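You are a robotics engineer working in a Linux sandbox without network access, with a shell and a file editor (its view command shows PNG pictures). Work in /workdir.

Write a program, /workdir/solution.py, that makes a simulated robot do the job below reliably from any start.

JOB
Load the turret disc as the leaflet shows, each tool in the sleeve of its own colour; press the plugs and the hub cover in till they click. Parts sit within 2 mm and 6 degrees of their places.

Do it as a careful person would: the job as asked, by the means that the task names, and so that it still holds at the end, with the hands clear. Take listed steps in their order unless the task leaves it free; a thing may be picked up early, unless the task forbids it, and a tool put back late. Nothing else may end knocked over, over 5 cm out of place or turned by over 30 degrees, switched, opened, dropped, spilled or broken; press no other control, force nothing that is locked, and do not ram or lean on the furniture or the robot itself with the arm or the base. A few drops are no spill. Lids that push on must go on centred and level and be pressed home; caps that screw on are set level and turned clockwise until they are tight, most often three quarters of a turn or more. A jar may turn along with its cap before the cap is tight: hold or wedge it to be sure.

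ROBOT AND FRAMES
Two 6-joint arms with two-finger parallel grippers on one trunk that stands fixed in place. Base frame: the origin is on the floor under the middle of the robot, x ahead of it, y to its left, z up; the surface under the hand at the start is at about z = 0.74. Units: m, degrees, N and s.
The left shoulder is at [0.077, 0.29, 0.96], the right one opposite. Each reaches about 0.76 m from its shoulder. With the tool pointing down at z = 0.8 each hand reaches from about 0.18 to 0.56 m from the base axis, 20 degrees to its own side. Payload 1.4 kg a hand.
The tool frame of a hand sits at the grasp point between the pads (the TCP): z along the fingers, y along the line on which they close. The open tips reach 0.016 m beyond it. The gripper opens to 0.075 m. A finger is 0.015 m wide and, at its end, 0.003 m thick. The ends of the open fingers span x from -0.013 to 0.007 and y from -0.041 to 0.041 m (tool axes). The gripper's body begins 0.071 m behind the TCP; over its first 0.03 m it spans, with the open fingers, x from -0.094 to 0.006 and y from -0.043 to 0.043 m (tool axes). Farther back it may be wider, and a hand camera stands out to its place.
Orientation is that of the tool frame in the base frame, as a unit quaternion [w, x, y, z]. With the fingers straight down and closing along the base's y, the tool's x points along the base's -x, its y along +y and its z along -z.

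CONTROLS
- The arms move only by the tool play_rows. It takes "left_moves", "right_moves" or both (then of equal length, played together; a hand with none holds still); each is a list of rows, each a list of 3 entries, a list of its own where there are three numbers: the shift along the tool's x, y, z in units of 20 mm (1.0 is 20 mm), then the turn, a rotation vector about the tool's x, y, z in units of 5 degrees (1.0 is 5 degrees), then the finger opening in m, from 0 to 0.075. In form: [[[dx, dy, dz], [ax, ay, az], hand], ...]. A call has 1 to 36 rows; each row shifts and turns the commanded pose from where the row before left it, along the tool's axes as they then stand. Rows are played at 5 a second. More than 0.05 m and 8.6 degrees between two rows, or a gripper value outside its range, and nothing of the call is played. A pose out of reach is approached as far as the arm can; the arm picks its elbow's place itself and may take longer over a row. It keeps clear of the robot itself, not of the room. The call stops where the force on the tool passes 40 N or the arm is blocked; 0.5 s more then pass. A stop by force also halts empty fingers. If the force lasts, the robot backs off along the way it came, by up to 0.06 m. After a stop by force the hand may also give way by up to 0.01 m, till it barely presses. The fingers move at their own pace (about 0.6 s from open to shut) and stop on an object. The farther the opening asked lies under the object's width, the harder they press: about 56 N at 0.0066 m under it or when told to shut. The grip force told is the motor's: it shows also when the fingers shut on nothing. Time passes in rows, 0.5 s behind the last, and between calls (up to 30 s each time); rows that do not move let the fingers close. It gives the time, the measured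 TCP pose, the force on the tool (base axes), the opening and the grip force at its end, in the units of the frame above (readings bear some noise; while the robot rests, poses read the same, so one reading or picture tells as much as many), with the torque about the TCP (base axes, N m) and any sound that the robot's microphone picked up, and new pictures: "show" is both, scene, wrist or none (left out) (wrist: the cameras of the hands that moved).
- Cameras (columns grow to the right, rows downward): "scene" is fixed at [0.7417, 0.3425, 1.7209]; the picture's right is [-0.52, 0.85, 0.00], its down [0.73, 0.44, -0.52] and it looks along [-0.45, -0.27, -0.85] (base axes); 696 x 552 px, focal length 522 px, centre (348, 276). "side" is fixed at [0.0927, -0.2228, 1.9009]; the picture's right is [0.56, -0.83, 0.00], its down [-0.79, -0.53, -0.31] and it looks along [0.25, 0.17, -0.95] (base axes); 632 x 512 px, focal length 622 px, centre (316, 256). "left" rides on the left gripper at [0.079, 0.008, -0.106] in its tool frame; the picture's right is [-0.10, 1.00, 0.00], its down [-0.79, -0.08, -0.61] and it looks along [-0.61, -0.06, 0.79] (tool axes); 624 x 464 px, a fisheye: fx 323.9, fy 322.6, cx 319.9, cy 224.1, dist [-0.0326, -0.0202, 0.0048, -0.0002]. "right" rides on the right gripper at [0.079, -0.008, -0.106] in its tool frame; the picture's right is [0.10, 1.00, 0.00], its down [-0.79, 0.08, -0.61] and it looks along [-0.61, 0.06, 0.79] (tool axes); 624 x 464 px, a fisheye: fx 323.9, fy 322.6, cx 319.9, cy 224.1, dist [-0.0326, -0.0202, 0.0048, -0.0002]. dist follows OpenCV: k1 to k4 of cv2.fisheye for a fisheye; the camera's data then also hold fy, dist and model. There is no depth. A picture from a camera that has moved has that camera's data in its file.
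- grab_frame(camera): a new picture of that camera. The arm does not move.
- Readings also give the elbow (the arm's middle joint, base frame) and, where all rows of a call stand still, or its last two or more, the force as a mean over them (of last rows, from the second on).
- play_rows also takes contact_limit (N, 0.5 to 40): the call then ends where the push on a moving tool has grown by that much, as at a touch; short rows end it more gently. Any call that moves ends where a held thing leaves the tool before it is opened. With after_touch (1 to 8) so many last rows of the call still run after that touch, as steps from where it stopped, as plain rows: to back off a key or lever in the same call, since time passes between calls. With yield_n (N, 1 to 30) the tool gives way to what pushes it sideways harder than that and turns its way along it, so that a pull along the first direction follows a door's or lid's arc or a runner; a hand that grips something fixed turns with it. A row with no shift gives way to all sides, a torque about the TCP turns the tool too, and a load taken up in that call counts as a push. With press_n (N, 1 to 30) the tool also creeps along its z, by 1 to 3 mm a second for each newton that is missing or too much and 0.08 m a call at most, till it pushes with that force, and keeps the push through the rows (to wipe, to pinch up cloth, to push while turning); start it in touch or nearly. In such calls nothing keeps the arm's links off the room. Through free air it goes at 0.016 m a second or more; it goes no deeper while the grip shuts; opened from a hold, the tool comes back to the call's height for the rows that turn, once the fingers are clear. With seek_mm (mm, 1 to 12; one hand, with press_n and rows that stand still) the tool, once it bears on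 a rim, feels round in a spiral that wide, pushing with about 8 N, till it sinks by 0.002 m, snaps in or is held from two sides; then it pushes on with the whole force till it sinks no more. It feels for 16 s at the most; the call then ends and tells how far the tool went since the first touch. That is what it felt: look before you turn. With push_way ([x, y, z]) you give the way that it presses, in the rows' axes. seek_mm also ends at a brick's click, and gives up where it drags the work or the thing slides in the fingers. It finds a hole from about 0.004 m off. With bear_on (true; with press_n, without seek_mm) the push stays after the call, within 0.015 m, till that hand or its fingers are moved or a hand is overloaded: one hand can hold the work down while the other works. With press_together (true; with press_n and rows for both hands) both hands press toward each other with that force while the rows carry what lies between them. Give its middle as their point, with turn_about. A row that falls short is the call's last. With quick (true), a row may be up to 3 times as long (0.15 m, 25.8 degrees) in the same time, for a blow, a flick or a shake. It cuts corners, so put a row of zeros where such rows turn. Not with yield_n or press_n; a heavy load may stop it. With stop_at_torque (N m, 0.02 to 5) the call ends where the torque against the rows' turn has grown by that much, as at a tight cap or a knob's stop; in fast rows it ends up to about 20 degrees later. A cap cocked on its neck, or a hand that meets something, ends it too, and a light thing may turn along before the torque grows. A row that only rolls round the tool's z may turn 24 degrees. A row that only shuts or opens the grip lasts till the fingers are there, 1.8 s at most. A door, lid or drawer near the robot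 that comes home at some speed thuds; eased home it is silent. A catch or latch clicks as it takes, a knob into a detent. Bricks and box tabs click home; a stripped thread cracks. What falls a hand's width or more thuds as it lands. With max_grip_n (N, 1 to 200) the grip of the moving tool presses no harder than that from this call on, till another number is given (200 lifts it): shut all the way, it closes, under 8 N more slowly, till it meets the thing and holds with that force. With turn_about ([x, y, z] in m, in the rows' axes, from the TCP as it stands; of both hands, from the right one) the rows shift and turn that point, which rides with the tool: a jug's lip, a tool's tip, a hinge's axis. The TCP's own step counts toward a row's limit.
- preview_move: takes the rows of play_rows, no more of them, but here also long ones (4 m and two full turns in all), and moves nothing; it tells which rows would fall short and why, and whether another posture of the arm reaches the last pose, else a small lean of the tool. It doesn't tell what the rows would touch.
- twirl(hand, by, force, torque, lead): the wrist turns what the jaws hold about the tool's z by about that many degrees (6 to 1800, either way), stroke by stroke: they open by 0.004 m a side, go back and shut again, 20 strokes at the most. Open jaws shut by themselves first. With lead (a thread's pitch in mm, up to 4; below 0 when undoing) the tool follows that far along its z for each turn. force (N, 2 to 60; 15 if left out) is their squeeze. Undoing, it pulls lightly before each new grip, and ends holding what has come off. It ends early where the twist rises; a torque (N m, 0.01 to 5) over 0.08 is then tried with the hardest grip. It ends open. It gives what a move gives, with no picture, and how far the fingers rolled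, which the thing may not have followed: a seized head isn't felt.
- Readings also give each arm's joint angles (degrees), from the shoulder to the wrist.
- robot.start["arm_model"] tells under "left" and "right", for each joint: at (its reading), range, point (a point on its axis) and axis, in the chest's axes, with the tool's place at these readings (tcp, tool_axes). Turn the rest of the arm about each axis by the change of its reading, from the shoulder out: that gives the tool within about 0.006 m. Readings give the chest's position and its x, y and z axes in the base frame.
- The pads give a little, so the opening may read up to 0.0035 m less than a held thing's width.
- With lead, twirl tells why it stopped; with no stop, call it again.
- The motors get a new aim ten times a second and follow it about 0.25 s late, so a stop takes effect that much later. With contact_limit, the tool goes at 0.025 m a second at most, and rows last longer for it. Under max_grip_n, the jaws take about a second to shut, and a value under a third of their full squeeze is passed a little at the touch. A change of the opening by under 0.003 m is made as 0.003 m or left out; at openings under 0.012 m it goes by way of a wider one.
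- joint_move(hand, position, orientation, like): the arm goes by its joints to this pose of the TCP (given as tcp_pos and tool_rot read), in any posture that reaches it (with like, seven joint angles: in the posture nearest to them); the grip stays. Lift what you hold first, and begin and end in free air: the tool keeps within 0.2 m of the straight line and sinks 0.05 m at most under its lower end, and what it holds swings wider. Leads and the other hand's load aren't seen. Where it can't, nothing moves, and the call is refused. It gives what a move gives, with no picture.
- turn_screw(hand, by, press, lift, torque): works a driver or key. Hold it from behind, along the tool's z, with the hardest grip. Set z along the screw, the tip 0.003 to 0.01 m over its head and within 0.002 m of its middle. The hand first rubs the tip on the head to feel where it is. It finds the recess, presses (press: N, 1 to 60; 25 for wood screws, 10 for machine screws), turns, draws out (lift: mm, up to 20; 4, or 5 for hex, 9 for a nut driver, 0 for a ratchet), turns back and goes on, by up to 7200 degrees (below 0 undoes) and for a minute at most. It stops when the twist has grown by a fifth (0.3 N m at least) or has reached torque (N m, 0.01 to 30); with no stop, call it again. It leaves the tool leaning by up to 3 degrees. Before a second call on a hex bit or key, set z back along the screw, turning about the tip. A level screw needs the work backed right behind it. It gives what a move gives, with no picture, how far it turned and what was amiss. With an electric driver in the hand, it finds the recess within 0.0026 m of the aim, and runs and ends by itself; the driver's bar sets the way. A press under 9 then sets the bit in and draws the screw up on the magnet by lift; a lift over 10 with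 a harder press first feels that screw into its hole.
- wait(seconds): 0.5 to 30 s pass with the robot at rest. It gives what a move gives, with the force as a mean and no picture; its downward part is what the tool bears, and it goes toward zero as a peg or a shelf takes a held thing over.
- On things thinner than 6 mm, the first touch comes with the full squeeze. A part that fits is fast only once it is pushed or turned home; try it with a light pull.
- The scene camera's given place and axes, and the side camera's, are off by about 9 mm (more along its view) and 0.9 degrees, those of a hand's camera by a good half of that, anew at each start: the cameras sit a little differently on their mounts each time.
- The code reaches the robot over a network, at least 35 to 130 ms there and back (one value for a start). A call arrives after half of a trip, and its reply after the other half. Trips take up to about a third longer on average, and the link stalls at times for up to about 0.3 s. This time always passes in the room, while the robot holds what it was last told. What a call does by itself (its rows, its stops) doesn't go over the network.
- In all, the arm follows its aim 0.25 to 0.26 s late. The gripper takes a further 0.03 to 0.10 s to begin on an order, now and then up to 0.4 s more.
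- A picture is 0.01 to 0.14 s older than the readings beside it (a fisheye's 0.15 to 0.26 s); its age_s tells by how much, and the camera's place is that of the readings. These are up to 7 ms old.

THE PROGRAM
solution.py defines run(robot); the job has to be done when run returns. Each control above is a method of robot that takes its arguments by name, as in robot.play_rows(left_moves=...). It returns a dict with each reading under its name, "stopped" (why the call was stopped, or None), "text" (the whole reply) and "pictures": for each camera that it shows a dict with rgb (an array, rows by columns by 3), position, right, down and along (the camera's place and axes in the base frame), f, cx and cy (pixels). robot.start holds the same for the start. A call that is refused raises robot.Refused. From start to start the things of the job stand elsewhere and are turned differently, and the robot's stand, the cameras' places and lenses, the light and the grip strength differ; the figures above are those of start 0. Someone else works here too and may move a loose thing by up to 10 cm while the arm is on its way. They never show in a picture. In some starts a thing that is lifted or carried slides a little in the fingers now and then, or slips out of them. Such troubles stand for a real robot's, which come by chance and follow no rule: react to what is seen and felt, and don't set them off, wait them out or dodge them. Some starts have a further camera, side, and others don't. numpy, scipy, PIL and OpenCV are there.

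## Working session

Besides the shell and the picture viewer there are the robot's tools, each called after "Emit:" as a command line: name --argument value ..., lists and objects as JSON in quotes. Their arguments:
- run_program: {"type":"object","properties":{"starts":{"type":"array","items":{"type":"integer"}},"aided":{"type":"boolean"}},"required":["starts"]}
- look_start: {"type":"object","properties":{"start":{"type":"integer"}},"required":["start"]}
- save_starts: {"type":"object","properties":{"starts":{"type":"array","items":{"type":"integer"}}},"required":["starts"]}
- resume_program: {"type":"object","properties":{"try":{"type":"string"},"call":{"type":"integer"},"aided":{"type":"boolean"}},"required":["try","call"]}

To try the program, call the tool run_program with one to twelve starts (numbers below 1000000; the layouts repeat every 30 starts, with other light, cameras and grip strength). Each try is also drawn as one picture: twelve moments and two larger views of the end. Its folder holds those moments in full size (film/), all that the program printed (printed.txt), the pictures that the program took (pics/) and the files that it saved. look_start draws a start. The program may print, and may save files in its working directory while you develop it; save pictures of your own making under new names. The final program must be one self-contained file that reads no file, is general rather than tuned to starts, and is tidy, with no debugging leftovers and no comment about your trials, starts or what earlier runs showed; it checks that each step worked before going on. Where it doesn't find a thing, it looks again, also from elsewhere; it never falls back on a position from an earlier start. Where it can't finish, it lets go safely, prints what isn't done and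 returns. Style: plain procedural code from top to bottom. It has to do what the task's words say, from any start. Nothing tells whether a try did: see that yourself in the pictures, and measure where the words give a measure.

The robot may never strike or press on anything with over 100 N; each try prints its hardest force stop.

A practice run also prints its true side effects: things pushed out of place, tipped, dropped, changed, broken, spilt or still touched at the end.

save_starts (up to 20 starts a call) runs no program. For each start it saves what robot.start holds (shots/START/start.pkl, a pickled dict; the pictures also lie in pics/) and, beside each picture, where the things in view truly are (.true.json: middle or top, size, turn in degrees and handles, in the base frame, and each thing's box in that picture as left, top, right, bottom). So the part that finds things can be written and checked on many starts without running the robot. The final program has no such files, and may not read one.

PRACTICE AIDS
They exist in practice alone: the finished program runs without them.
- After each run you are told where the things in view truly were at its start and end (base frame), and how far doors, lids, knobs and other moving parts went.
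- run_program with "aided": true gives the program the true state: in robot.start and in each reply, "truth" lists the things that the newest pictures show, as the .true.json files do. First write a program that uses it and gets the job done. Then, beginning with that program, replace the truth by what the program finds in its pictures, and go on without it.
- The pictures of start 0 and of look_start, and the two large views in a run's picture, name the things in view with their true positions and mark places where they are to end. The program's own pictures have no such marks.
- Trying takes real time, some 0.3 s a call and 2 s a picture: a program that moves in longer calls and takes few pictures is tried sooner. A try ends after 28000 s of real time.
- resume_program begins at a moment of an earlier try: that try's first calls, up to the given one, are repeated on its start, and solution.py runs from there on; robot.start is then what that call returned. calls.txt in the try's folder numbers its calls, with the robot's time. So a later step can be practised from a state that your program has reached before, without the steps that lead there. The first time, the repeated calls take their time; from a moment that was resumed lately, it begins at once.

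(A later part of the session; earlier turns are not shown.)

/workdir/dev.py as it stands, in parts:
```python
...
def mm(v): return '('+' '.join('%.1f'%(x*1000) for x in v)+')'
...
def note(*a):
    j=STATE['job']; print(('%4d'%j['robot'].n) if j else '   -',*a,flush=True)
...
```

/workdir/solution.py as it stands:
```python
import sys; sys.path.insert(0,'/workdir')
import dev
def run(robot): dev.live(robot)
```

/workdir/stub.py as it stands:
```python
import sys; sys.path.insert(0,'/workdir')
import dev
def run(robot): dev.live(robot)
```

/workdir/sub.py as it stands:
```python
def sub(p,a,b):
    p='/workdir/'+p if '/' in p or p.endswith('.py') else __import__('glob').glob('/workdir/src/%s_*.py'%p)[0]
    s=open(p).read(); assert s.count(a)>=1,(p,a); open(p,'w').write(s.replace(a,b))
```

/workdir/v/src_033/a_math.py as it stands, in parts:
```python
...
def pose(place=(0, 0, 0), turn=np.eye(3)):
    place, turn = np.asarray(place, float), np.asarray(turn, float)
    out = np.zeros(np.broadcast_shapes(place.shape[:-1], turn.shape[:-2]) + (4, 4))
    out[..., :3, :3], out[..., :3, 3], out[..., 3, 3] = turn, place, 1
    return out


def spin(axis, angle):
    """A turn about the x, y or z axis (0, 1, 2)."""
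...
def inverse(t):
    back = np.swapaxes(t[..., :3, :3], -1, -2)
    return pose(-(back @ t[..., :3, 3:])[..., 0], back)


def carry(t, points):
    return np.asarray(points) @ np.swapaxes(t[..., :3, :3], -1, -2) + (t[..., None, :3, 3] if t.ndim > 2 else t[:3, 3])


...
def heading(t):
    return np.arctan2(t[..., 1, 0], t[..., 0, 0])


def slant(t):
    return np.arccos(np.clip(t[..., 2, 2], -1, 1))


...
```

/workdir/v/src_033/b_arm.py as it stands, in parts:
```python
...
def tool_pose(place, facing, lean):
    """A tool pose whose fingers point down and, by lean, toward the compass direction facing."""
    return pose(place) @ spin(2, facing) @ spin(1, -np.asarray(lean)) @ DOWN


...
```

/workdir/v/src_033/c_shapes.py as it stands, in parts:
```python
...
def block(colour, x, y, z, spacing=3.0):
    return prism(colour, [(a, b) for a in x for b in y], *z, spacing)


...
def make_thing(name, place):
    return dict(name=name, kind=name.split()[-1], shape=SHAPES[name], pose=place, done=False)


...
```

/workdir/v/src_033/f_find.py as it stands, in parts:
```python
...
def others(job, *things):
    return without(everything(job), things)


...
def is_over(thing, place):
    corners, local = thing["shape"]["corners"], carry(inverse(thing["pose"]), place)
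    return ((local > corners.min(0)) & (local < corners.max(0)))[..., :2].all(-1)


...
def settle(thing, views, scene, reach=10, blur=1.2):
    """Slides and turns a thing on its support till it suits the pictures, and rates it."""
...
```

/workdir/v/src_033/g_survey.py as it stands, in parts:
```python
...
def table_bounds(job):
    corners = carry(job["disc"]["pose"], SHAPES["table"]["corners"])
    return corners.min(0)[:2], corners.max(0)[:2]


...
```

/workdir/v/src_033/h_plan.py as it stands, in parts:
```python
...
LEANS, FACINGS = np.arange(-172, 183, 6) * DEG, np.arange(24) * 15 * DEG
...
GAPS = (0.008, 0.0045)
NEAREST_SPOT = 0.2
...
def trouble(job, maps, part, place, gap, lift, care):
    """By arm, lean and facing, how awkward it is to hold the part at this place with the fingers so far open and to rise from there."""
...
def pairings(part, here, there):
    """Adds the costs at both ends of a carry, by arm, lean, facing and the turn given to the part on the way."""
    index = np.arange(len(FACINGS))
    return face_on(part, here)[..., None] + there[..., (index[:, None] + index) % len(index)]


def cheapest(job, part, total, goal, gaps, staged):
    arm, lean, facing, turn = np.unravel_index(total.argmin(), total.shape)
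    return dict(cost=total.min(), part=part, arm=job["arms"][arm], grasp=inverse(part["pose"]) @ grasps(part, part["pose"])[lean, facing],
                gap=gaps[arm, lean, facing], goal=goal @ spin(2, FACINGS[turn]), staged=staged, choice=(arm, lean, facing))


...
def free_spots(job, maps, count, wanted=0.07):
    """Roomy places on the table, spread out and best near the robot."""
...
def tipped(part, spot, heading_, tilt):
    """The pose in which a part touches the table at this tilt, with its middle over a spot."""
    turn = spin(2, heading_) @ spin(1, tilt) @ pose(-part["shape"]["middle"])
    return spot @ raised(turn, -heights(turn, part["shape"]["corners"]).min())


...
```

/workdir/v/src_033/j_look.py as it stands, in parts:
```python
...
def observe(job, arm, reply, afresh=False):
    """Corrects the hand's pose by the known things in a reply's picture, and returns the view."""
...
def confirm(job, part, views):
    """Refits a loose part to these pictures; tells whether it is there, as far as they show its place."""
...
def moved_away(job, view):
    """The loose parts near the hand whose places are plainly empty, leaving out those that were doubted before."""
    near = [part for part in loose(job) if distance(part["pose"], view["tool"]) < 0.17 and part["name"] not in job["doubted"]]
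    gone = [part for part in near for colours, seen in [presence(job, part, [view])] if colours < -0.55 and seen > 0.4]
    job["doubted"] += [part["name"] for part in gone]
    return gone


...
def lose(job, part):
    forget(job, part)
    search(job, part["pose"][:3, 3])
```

View /workdir/v/m.png

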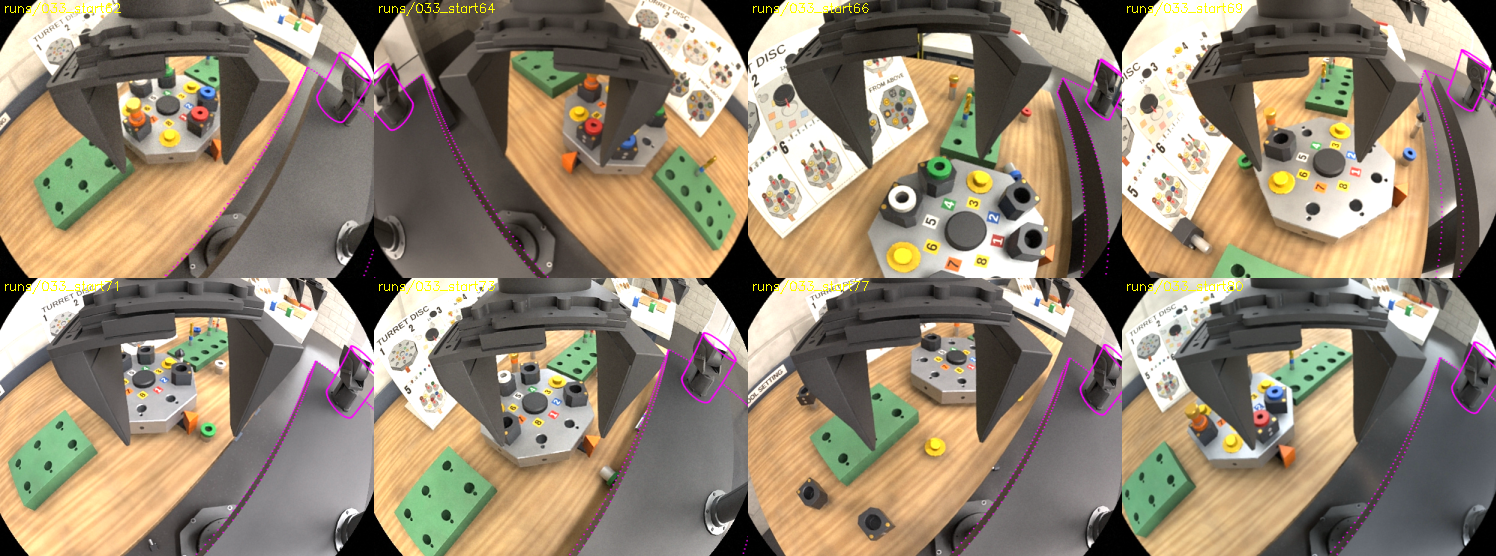

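```bash
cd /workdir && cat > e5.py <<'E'
from sub import sub
sub('c','block("dark", (-200, 165), (-430, 430), (60, 120), 500)','block("dark", (-200, 165), (-430, 430), (60, 120), 10)')
sub('f','''def find_fixtures(job, views, low, high):''','''def find_platform(job, views):
    """Refits the robot's platform. Of two edges that suit, the outer one is the table's."""
    table, platform, _ = job["fixtures"]
    places = pose(np.outer(np.linspace(-0.02, 0.02, 5), [1, 0, 0])) @ platform["pose"] @ spin(2, heading(table["pose"]))
    trials = [settle(dict(platform, pose=place), views, others(job, platform)) for place in places]
    job["fixtures"][1] = max(trials, key=lambda trial: trial["share"] - 4 * max(trial["pose"][0, 3], -0.01))
    note("platform", mm(job["fixtures"][1]["pose"][:2, 3]), "%.2f" % job["fixtures"][1]["share"])  #dev


def find_fixtures(job, views, low, high):''')
sub('g','''    find_fixtures(job, views, *table_bounds(job))
''','''    find_platform(job, views)
    find_fixtures(job, views, *table_bounds(job))
''')
sub('j','''others(job, part) + [make_thing("platform", pose([0.015, 0, TABLE]))])''','''others(job, part) + [make_thing("platform", job["fixtures"][1]["pose"] @ pose([0.008, 0, 0]))])''')
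sub('h','''    free = (maps[..., 0] < TABLE + 0.001) & is_over(job["fixtures"][0], places) & (places[..., 0] > NEAREST_SPOT)''',
'''    table, platform = job["fixtures"][:2]
    free = (maps[..., 0] < TABLE + 0.001) & is_over(table, places) & (carry(inverse(platform["pose"]), places)[..., 0] > NEAREST_SPOT)''')
# doubtful stances
sub('f','''def second_opinion(job, views, thing):
    """A part that seems to stand but fits poorly may in truth lie or lean."""
    if thing["rating"] > 1.1 or slant(thing["pose"]) > 0.01:''','''def fits_poorly(thing):
    return thing["rating"] < 1.1 or thing["share"] < 0.66


def second_opinion(job, views, thing):
    """A part that seems to stand but fits poorly may in truth lie or lean."""
    if not fits_poorly(thing) or slant(thing["pose"]) > 0.01:''')
sub('j','''if part["rating"] < 1.1 or slant(part["pose"]) > 0.01:''','''if fits_poorly(part) or slant(part["pose"]) > 0.01:''')
# bar a pose from which the part could not be confirmed
sub('k','''        if reply["short"]:
            arm["barred"].append(part["pose"] @ plan["grasp"])
            return False
        view = observe(job, arm, reply)
        gone = moved_away(job, view) if confirm(job, part, [view]) else [part]
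        if gone:
            lose(job, gone[0])
            return False
''','''        view = not reply["short"] and observe(job, arm, reply)
        if not view or not confirm(job, part, [view]):
            arm["barred"].append(part["pose"] @ plan["grasp"])
            if view:
                lose(job, part)
            return False
        for gone in moved_away(job, view):
            lose(job, gone)
            return False
''')
sub('h','np.arange(-6, 64, 4)[:, None] * DEG','np.arange(-22, 64, 4)[:, None] * DEG')
sub('h','''    lying = (55 if part["kind"] == "plug" else 88) * DEG
    tilt = max(slant(part["pose"]) - 68 * DEG, min(slant(part["pose"]), lying))
    for spot in free_spots(job, maps, 8, 0.1) if tilt > 30 * DEG and not min(plan["cost"] for plan in plans) < 25 else ():
        for angle in FACINGS[::2]:
            place = tipped(part, spot, angle, tilt)
            midway, flat = (trouble(job, maps, part, each, GAPS[0], 0.012, 0.3) for each in (place, tipped(part, spot, angle, lying)))
            onward = (flat.min((0, 2)) + np.where(np.abs(LEANS) < 45 * DEG, np.abs(LEANS) / (10 * DEG), np.inf)).min()
            plans.append(cheapest(job, part, pairings(part, here, midway) + onward + 25, place, gaps, True))
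''','''    if slant(part["pose"]) > 30 * DEG and not min(plan["cost"] for plan in plans) < 25:
        lying, tilts = laying_tilts(part)
        for spot, angle in product(free_spots(job, maps, 8, 0.1), FACINGS[::2]):
            flat = trouble(job, maps, part, tipped(part, spot, angle, lying), GAPS[0], 0.012, 0.3)
            onward = 25 + (flat.min((0, 2)) + np.where(np.abs(LEANS) < 45 * DEG, np.abs(LEANS) / (10 * DEG), np.inf)).min()
            for k, tilt in enumerate(tilts) if np.isfinite(onward) else ():
                place = tipped(part, spot, angle, tilt)
                total = pairings(part, here, trouble(job, maps, part, place, GAPS[0], 0.012, 0.3)) + onward + 8 * k
                plans.append(cheapest(job, part, total, place, gaps, True))
''')
sub('h','''def plan_carry(job, part, seat):''','''def laying_tilts(part):
    """The tilt at which a fallen part lies best, and those at which it may be let go on the way there. A plug also rests on its knob's rim."""
    if part["kind"] == "plug":
        return 55 * DEG, [tilt * DEG for tilt in (55, 70, 133) if (tilt - 15) * DEG < slant(part["pose"])]
    return 88 * DEG, [max(slant(part["pose"]) - 68 * DEG, min(slant(part["pose"]), 88 * DEG))]


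def plan_carry(job, part, seat):''')
sub('a','import numpy as np\n','from itertools import product\n\nimport numpy as np\n')
E
python e5.py && grep -n "tools\[fits & (fits.cumsum" src/h_plan.py; cat t61.py; cat t18.py | head -30
```

```text
204:    tools, backs = tools[fits & (fits.cumsum(1) < 5)], np.arange(0.009, 0.07, 0.003)
"""random fallen poses: can the planner recover?  t61.py first last"""
from t58 import *
TILT={'sleeve':[82,82,82,180],'tool':[90],'plug':[47,134,180],'cover':[180,0],'holder':[90]}
def case(seed):
    rng=np.random.default_rng(seed); s=int(rng.integers(30)); job=getjob(s); k=rng.integers(4,19) if rng.random()<0.88 else rng.integers(0,4)
    for name,st in STEPS[:k]:
        c=loose(job,name); c[rng.integers(len(c))].update(done=True,pose=seat_of(job,name,st))
    name,st=STEPS[k]; c=loose(job,name); part=c[rng.integers(len(c))]; seat=seat_of(job,name,st)
    for o in c:
        if o is not part: o['done']=True
    maps=relief(others(job,part)); tilt=rng.choice(TILT[part['kind']]) if name not in('white tool','orange tool') else 85
    for tr in range(400):
        u=rng.random()*(rng.random()<0.25); xy=(part['pose'][:2,3]*(1-u)+seat[:2,3]*u)+rng.normal(size=2)*(0.035+tr*0.0002)
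        P=tipped(part,pose([*xy,TABLE]),rng.random()*6.283,tilt*DEG); pts=carry(P,part['shape']['points'])
        if (under(maps,pts)[:,0]<TABLE+0.001).all() and is_over(job['fixtures'][0],pts).all(): break
    part['pose']=P; return job,part,seat,'%d L%d %s %d %s h%d'%(seed,s,name,tilt,xy.round(2),np.arctan2(P[1,2],P[0,2])/DEG)
if __name__=='__main__':
  for seed in range(*map(int,sys.argv[1:])):
    job,part,seat,txt=case(seed); out=[]; t=time.time(); c=finish(job,part['name'],seat,out)
    print(txt,'OK' if c is not None else 'FAIL','%.0fs'%(time.time()-t),' | '.join(' '.join(w for w in o.split() if not (w[0] in 'j' or ',' in w)) for o in out),flush=True)
from dev import *
import os
def desc(job,p):
    a=p['arm']; T=p['part']['pose']@p['grasp']; q0=readings_for(a,T)/DEG; G=p['goal']@p['grasp']; q1=readings_for(a,G)/DEG
    return '%s c%.1f l%d w%d>%d j56 %d,%d>%d,%d%s'%(a['hand'][0],p['cost'],round(LEANS[p['choice'][1]]/DEG),np.arccos(min(1,-T[2,2]))/DEG*-np.sign(T[2,0]),np.arccos(min(1,-G[2,2]))/DEG*-np.sign(G[2,0]),q0[4],q0[5],q1[4],q1[5],' g' if p['gap']<0.006 else '')
def getjob(s):
    job=pickle.load(open('lay/job%d.pkl'%s,'rb'))
    for t in everything(job): t['shape']=SHAPES[t['name']]
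    return job
def legs(job,c,seat):
    out=[]
    for leg in range(4):
        p=min((plan_carry(job,x,seat) for x in c),key=lambda p:p['cost'])
        if np.isinf(p['cost']): out.append('NO WAY %s'%p['part']['pose'][:2,3]); p['part']['pose']=seat; break
        out.append(desc(job,p)); p['part']['pose']=p['goal']; c=[p['part']]
        if not p['staged']: break
    return p,out
if __name__=='__main__':
  for s in map(int,sys.argv[1:]):
    job=getjob(s); t=time.time(); print('== layout',s,job['disc']['pose'][:2,3])
    for name,k in STEPS:
        seat=seat_of(job,name,k); c=[p for p in job['parts'] if p['name']==name and not p['done']]
        if not c: continue
        p,out=legs(job,c,seat); p['part']['done']=True
        if len(out)>1 or p['cost']>float(os.environ.get('V',0)): print('  %-14s'%name,k,' | '.join(out))
    print('  %.0f s'%(time.time()-t))
```

```bash
cd /workdir && export OMP_NUM_THREADS=1 OPENBLAS_NUM_THREADS=1 && cat > e5.py <<'E'
from sub import sub
sub('h','''ATTITUDES = (tool_pose((0, 0, 0), np.arange(-45, 46, 15)[:, None, None] * DEG, np.arange(-22, 64, 4)[:, None] * DEG)''',
'''SHOVE_LEANS = np.r_[-34, -24, -14, -6:64:4][:, None] * DEG
ATTITUDES = (tool_pose((0, 0, 0), np.arange(-45, 46, 15)[:, None, None] * DEG, SHOVE_LEANS)''')
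sub('h','tools[fits & (fits.cumsum(1) < 5)]','tools[fits & ((fits & (SHOVE_LEANS > -10 * DEG)).cumsum(1) < 5)]')
E
python e5.py && cat t58.py && (timeout 500 python t61.py 0 30 > v/a.txt & timeout 500 python t61.py 30 60 > v/b.txt; wait; cat v/a.txt v/b.txt | cut -c1-170)
```

```text
"""offline kinematic simulation of the whole decision logic"""
from t18 import *
lib.is_allowed=lambda *a: True
lib.note=lambda *a: None
def run_step(job,name,st,out):
    seat=seat_of(job,name,st)
    for k in range(3):
        p=choose_plan(job,[x for x in loose(job) if distance(x['pose'],job['disc']['pose'])<0.23 and gets_shut_in(job,x)])
        if not p: break
        out.append('EARLY %s %s '%(p['part']['name'],p['part']['pose'][:2,3])+desc(job,p)); p['part']['pose']=p['goal']
    return finish(job,name,seat,out)
def finish(job,name,seat,out):
    for k in range(10):
        p=next_plan(job,name,seat)
        if p:
            out.append(('' if p['part']['name']==name else 'BLOCKER '+p['part']['name']+' ')+('LAY ' if slant(p['goal'])>0.1 else '')+desc(job,p)); p['part']['pose']=p['goal']
            if not p['staged']: p['part']['done']=True; return p['cost']
        else:
            p=choose_shove(job,name)
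            if not p: out.append('NO WAY'); return None
            out.append('SHOVE c%.0f'%p['cost']); p['part']['pose']=pose(p['way']*0.025)@p['part']['pose']
if __name__=='__main__':
  for s in map(int,sys.argv[1:]):
    job=getjob(s); t=time.time(); print('== layout',s,job['disc']['pose'][:2,3])
    for name,k in STEPS:
        if not loose(job,name): continue
        out=[]; c=run_step(job,name,k,out)
        if c is None or any(w in ' '.join(out) for w in('EARLY','BLOCKER','SHOVE','LAY')) or max(float(o.split(' c')[-1].split()[0]) for o in out)>9: print('  %-14s'%name,k,' | '.join(out))
    print('  %.0f s'%(time.time()-t),flush=True)
0 L25 red sleeve 82 [ 0.42 -0.59] h-66 OK 7s LAY r c32.5 l86 w3>3 | l c7.7 l-28 w53>-27
1 L14 plug 180 [0.33 0.56] h-162 OK 20s LAY l c46.2 l-148 w31>-15 | LAY l c34.4 l-82 w50>-26 | l c3.8 l-10 w45>-9
2 L25 holder 90 [0.31 0.37] h67 OK 1s l c11.2 l50 w-40>50 | l c1.1 l8 w7>7
3 L24 holder 90 [0.3  0.37] h-148 OK 6s LAY l c32.2 l-82 w7>5 | l c15.1 l-34 w53>-34 | l c4.9 l-16 w-15>-15
4 L21 blue tool 90 [ 0.63 -0.33] h81 OK 26s SHOVE c59 | SHOVE c57 | SHOVE c57 | LAY r c35.5 l-94 w-4>-6 | l c10.6 l-40 w48>-40
5 L20 green tool 90 [ 0.56 -0.21] h-91 OK 22s SHOVE c86 | LAY r c42.1 l98 w7>9 g | r c11.6 l50 w-37>50
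6 L13 orange sleeve 82 [ 0.33 -0.23] h-165 OK 6s LAY r c31.9 l-70 w12>12 | r c7.8 l-28 w53>-27
7 L28 plug 180 [0.26 0.25] h160 OK 22s LAY r c46.4 l-148 w32>-14 | LAY r c34.4 l-88 w45>-33 | r c3.9 l-10 w44>-10
8 L21 plug 47 [0.37 0.11] h134 OK 0s l c6.0 l-16 w31>-16
9 L12 red tool 90 [ 0.53 -0.38] h-93 OK 0s r c15.8 l62 w-28>62
10 L23 blue tool 90 [ 0.31 -0.09] h-33 OK 24s SHOVE c40 | LAY r c43.7 l-106 w-15>-17 g | l c10.7 l-40 w48>-40
11 L4 holder 90 [0.39 0.4 ] h-18 OK 6s LAY l c33.3 l98 w7>9 | r c12.2 l-40 w48>-40 | r c0.9 l14 w14>14
12 L18 plug 47 [0.37 0.31] h41 OK 0s l c4.6 l32 w-15>32
13 L26 green tool 90 [ 0.64 -0.02] h21 OK 23s SHOVE c65 | SHOVE c59 | LAY r c36.5 l122 w31>33 | r c11.0 l50 w-37>50
14 L4 green tool 90 [ 0.58 -0.31] h113 OK 16s BLOCKER blue tool r c0.2 l8 w8>8 | LAY r c37.2 l98 w7>9 g | r c13.0 l56 w-31>56
15 L27 white tool 85 [ 0.33 -0.35] h-8 OK 5s LAY r c32.6 l98 w12>12 | l c9.2 l-34 w50>-34
16 L16 orange sleeve 82 [ 0.51 -0.09] h66 OK 1s l c15.6 l-46 w38>-45 | l c0.2 l8 w7>7
17 L22 green tool 90 [ 0.59 -0.35] h-97 OK 16s SHOVE c61 | SHOVE c59 | LAY r c35.1 l98 w7>9 | l c10.4 l-40 w48>-40
18 L26 white sleeve 82 [ 0.67 -0.31] h112 OK 11s BLOCKER orange tool r c2.1 l32 w31>31 | r c18.2 l-46 w38>-45 | l c3.2 l26 w25>25
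19 L17 plug 47 [ 0.57 -0.06] h-166 OK 0s r c3.2 l-16 w31>-16
20 L26 holder 90 [0.68 0.38] h161 OK 1s l c12.5 l-52 w37>-52 | l c0.7 l8 w7>7
21 L9 orange tool 85 [ 0.52 -0.09] h-116 OK 2s r c16.6 l-46 w41>-45 | l c0.3 l8 w7>7
22 L23 white sleeve 82 [ 0.28 -0.38] h-141 OK 1s r c12.7 l-40 w41>-39
23 L1 white tool 85 [0.51 0.2 ] h-21 OK 5s LAY l c32.7 l92 w6>6 | r c10.6 l-34 w50>-34 | l c1.4 l20 w19>19
24 L11 holder 90 [0.47 0.42] h-70 OK 1s l c14.4 l-52 w37>-51 | l c0.8 l14 w14>14
25 L15 holder 90 [0.24 0.28] h-11 OK 5s LAY l c33.9 l92 w1>3 | r c12.1 l-40 w48>-40 | r c0.3 l8 w7>7
26 L25 blue sleeve 82 [ 0.56 -0.22] h92 OK 5s LAY r c32.5 l-76 w5>5 | r c7.8 l-28 w53>-27
27 L0 white tool 85 [ 0.55 -0.13] h-82 OK 1s r c17.4 l-58 w27>-57 g | r c0.7 l14 w14>14
28 L19 plug 180 [ 0.25 -0.09] h-168 OK 19s LAY r c46.5 l-148 w32>-15 | LAY r c35.1 l-88 w44>-32 | r c4.1 l-16 w38>-15
29 L28 holder 90 [0.65 0.26] h8 OK 6s LAY l c43.6 l122 w31>36 | l c17.4 l56 w-34>56 | l c2.7 l26 w25>25
30 L3 holder 90 [0.38 0.39] h156 OK 1s l c11.8 l-40 w50>-40 | l c0.7 l8 w7>7
31 L16 red tool 90 [ 0.47 -0.37] h-71 OK 0s r c13.4 l62 w-28>62
32 L26 holder 90 [0.4  0.21] h147 OK 1s l c11.0 l-34 w55>-34 | l c0.6 l8 w7>7
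33 L26 green sleeve 82 [ 0.58 -0.09] h87 OK 7s LAY r c38.7 l122 w39>39 | l c10.2 l-28 w53>-27
34 L1 holder 90 [0.26 0.24] h-172 OK 6s LAY l c32.3 l-88 w1>0 | l c11.8 l-34 w53>-34 | l c2.1 l14 w14>14
35 L3 white sleeve 82 [ 0.29 -0.31] h-67 OK 1s r c9.7 l44 w-37>44
36 L11 holder 90 [0.34 0.33] h51 OK 1s l c10.4 l56 w-33>56 | r c0.5 l2 w1>1
37 L4 white tool 85 [ 0.36 -0.35] h38 OK 2s r c24.8 l62 w-27>62
38 L7 blue sleeve 82 [ 0.36 -0.53] h48 OK 2s r c22.5 l-52 w32>-51
39 L29 blue sleeve 82 [ 0.27 -0.26] h-84 OK 1s r c9.7 l50 w-31>49 | r c0.2 l8 w7>7
40 L16 white tool 85 [0.25 0.01] h-96 OK 1s r c10.0 l-34 w50>-34
41 L19 blue tool 90 [ 0.54 -0.46] h78 OK 0s r c13.3 l-40 w50>-40
42 L2 orange tool 85 [ 0.54 -0.32] h162 OK 6s r c37.8 l-64 w25>-64 | r c0.8 l14 w14>14
43 L15 red sleeve 180 [ 0.52 -0.01] h-16 OK 10s LAY r c38.0 l-130 w50>-18 | LAY l c32.7 l-82 w29>5 | l c9.3 l-34 w53>-34
44 L20 holder 90 [0.38 0.22] h-116 OK 1s r c15.0 l-52 w37>-52 | r c2.6 l26 w25>25
45 L27 orange sleeve 82 [ 0.55 -0.05] h-134 OK 2s r c17.2 l-40 w43>-40 | l c0.3 l8 w7>7
46 L15 red tool 90 [ 0.56 -0.28] h179 OK 5s r c25.2 l-58 w32>-58 | r c0.4 l8 w7>7
47 L2 orange tool 85 [ 0.56 -0.29] h-140 OK 2s r c17.6 l-64 w20>-64 | r c0.8 l14 w14>14
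48 L3 white sleeve 180 [ 0.32 -0.28] h37 OK 13s LAY l c36.1 l-130 w50>-18 | LAY l c33.0 l-94 w18>-6 | l c11.1 l50 w-37>50
49 L1 white sleeve 82 [ 0.58 -0.06] h-38 OK 6s LAY r c36.6 l92 w17>9 | l c8.2 l-28 w53>-27
50 L23 orange tool 85 [ 0.54 -0.1 ] h-144 OK 18s SHOVE c68 | r c21.3 l-58 w30>-58 g | l c0.4 l8 w7>7
51 L11 blue tool 90 [ 0.59 -0.32] h66 OK 6s LAY r c37.1 l-88 w1>0 g | r c10.0 l-40 w48>-40
52 L28 red sleeve 82 [ 0.53 -0.1 ] h179 OK 15s SHOVE c57 | LAY r c46.9 l-76 w15>6 g | r c9.5 l-28 w53>-27
53 L22 holder 90 [0.66 0.51] h0 OK 6s LAY l c39.2 l134 w44>46 | r c13.3 l-34 w53>-33 | l c1.5 l14 w14>14
54 L9 holder 90 [0.58 0.37] h-24 OK 6s LAY l c33.3 l104 w14>15 | r c10.8 l-34 w53>-33 | l c1.0 l8 w7>7
55 L28 green tool 90 [ 0.51 -0.31] h177 OK 0s r c13.7 l-52 w37>-51
56 L11 white tool 85 [ 0.43 -0.21] h-138 OK 1s r c12.8 l-46 w39>-45
57 L1 white tool 85 [0.5  0.17] h121 OK 5s l c28.2 l-64 w25>-64 g | l c1.4 l20 w19>19
58 L15 holder 90 [0.51 0.23] h-27 OK 5s LAY l c34.6 l98 w7>9 | l c11.6 l50 w-37>49 | l c1.0 l2 w1>1
59 L23 orange sleeve 82 [ 0.61 -0.29] h153 OK 1s r c11.0 l-40 w41>-40
```

```bash
cd /workdir && cp stub.py solution.py && cp -r src v/src_034 && df -h /workdir | tail -1 && du -sh runs && free -m && (setsid nohup bash -c 'for i in $(seq 120); do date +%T; free -m | sed -n 2p; ps -eo rss,pcpu,cmd --sort=-rss | sed -n 2,3p | cut -c1-100; sleep 30; done' > v/mon.txt 2>&1 &)
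```

```text
/dev/vda        252G   13G   70G  15% /
11G	runs
               total        used        free      shared  buff/cache   available
Mem:            3984         388        3405          13         454        3596
Swap:              0           0           0
```

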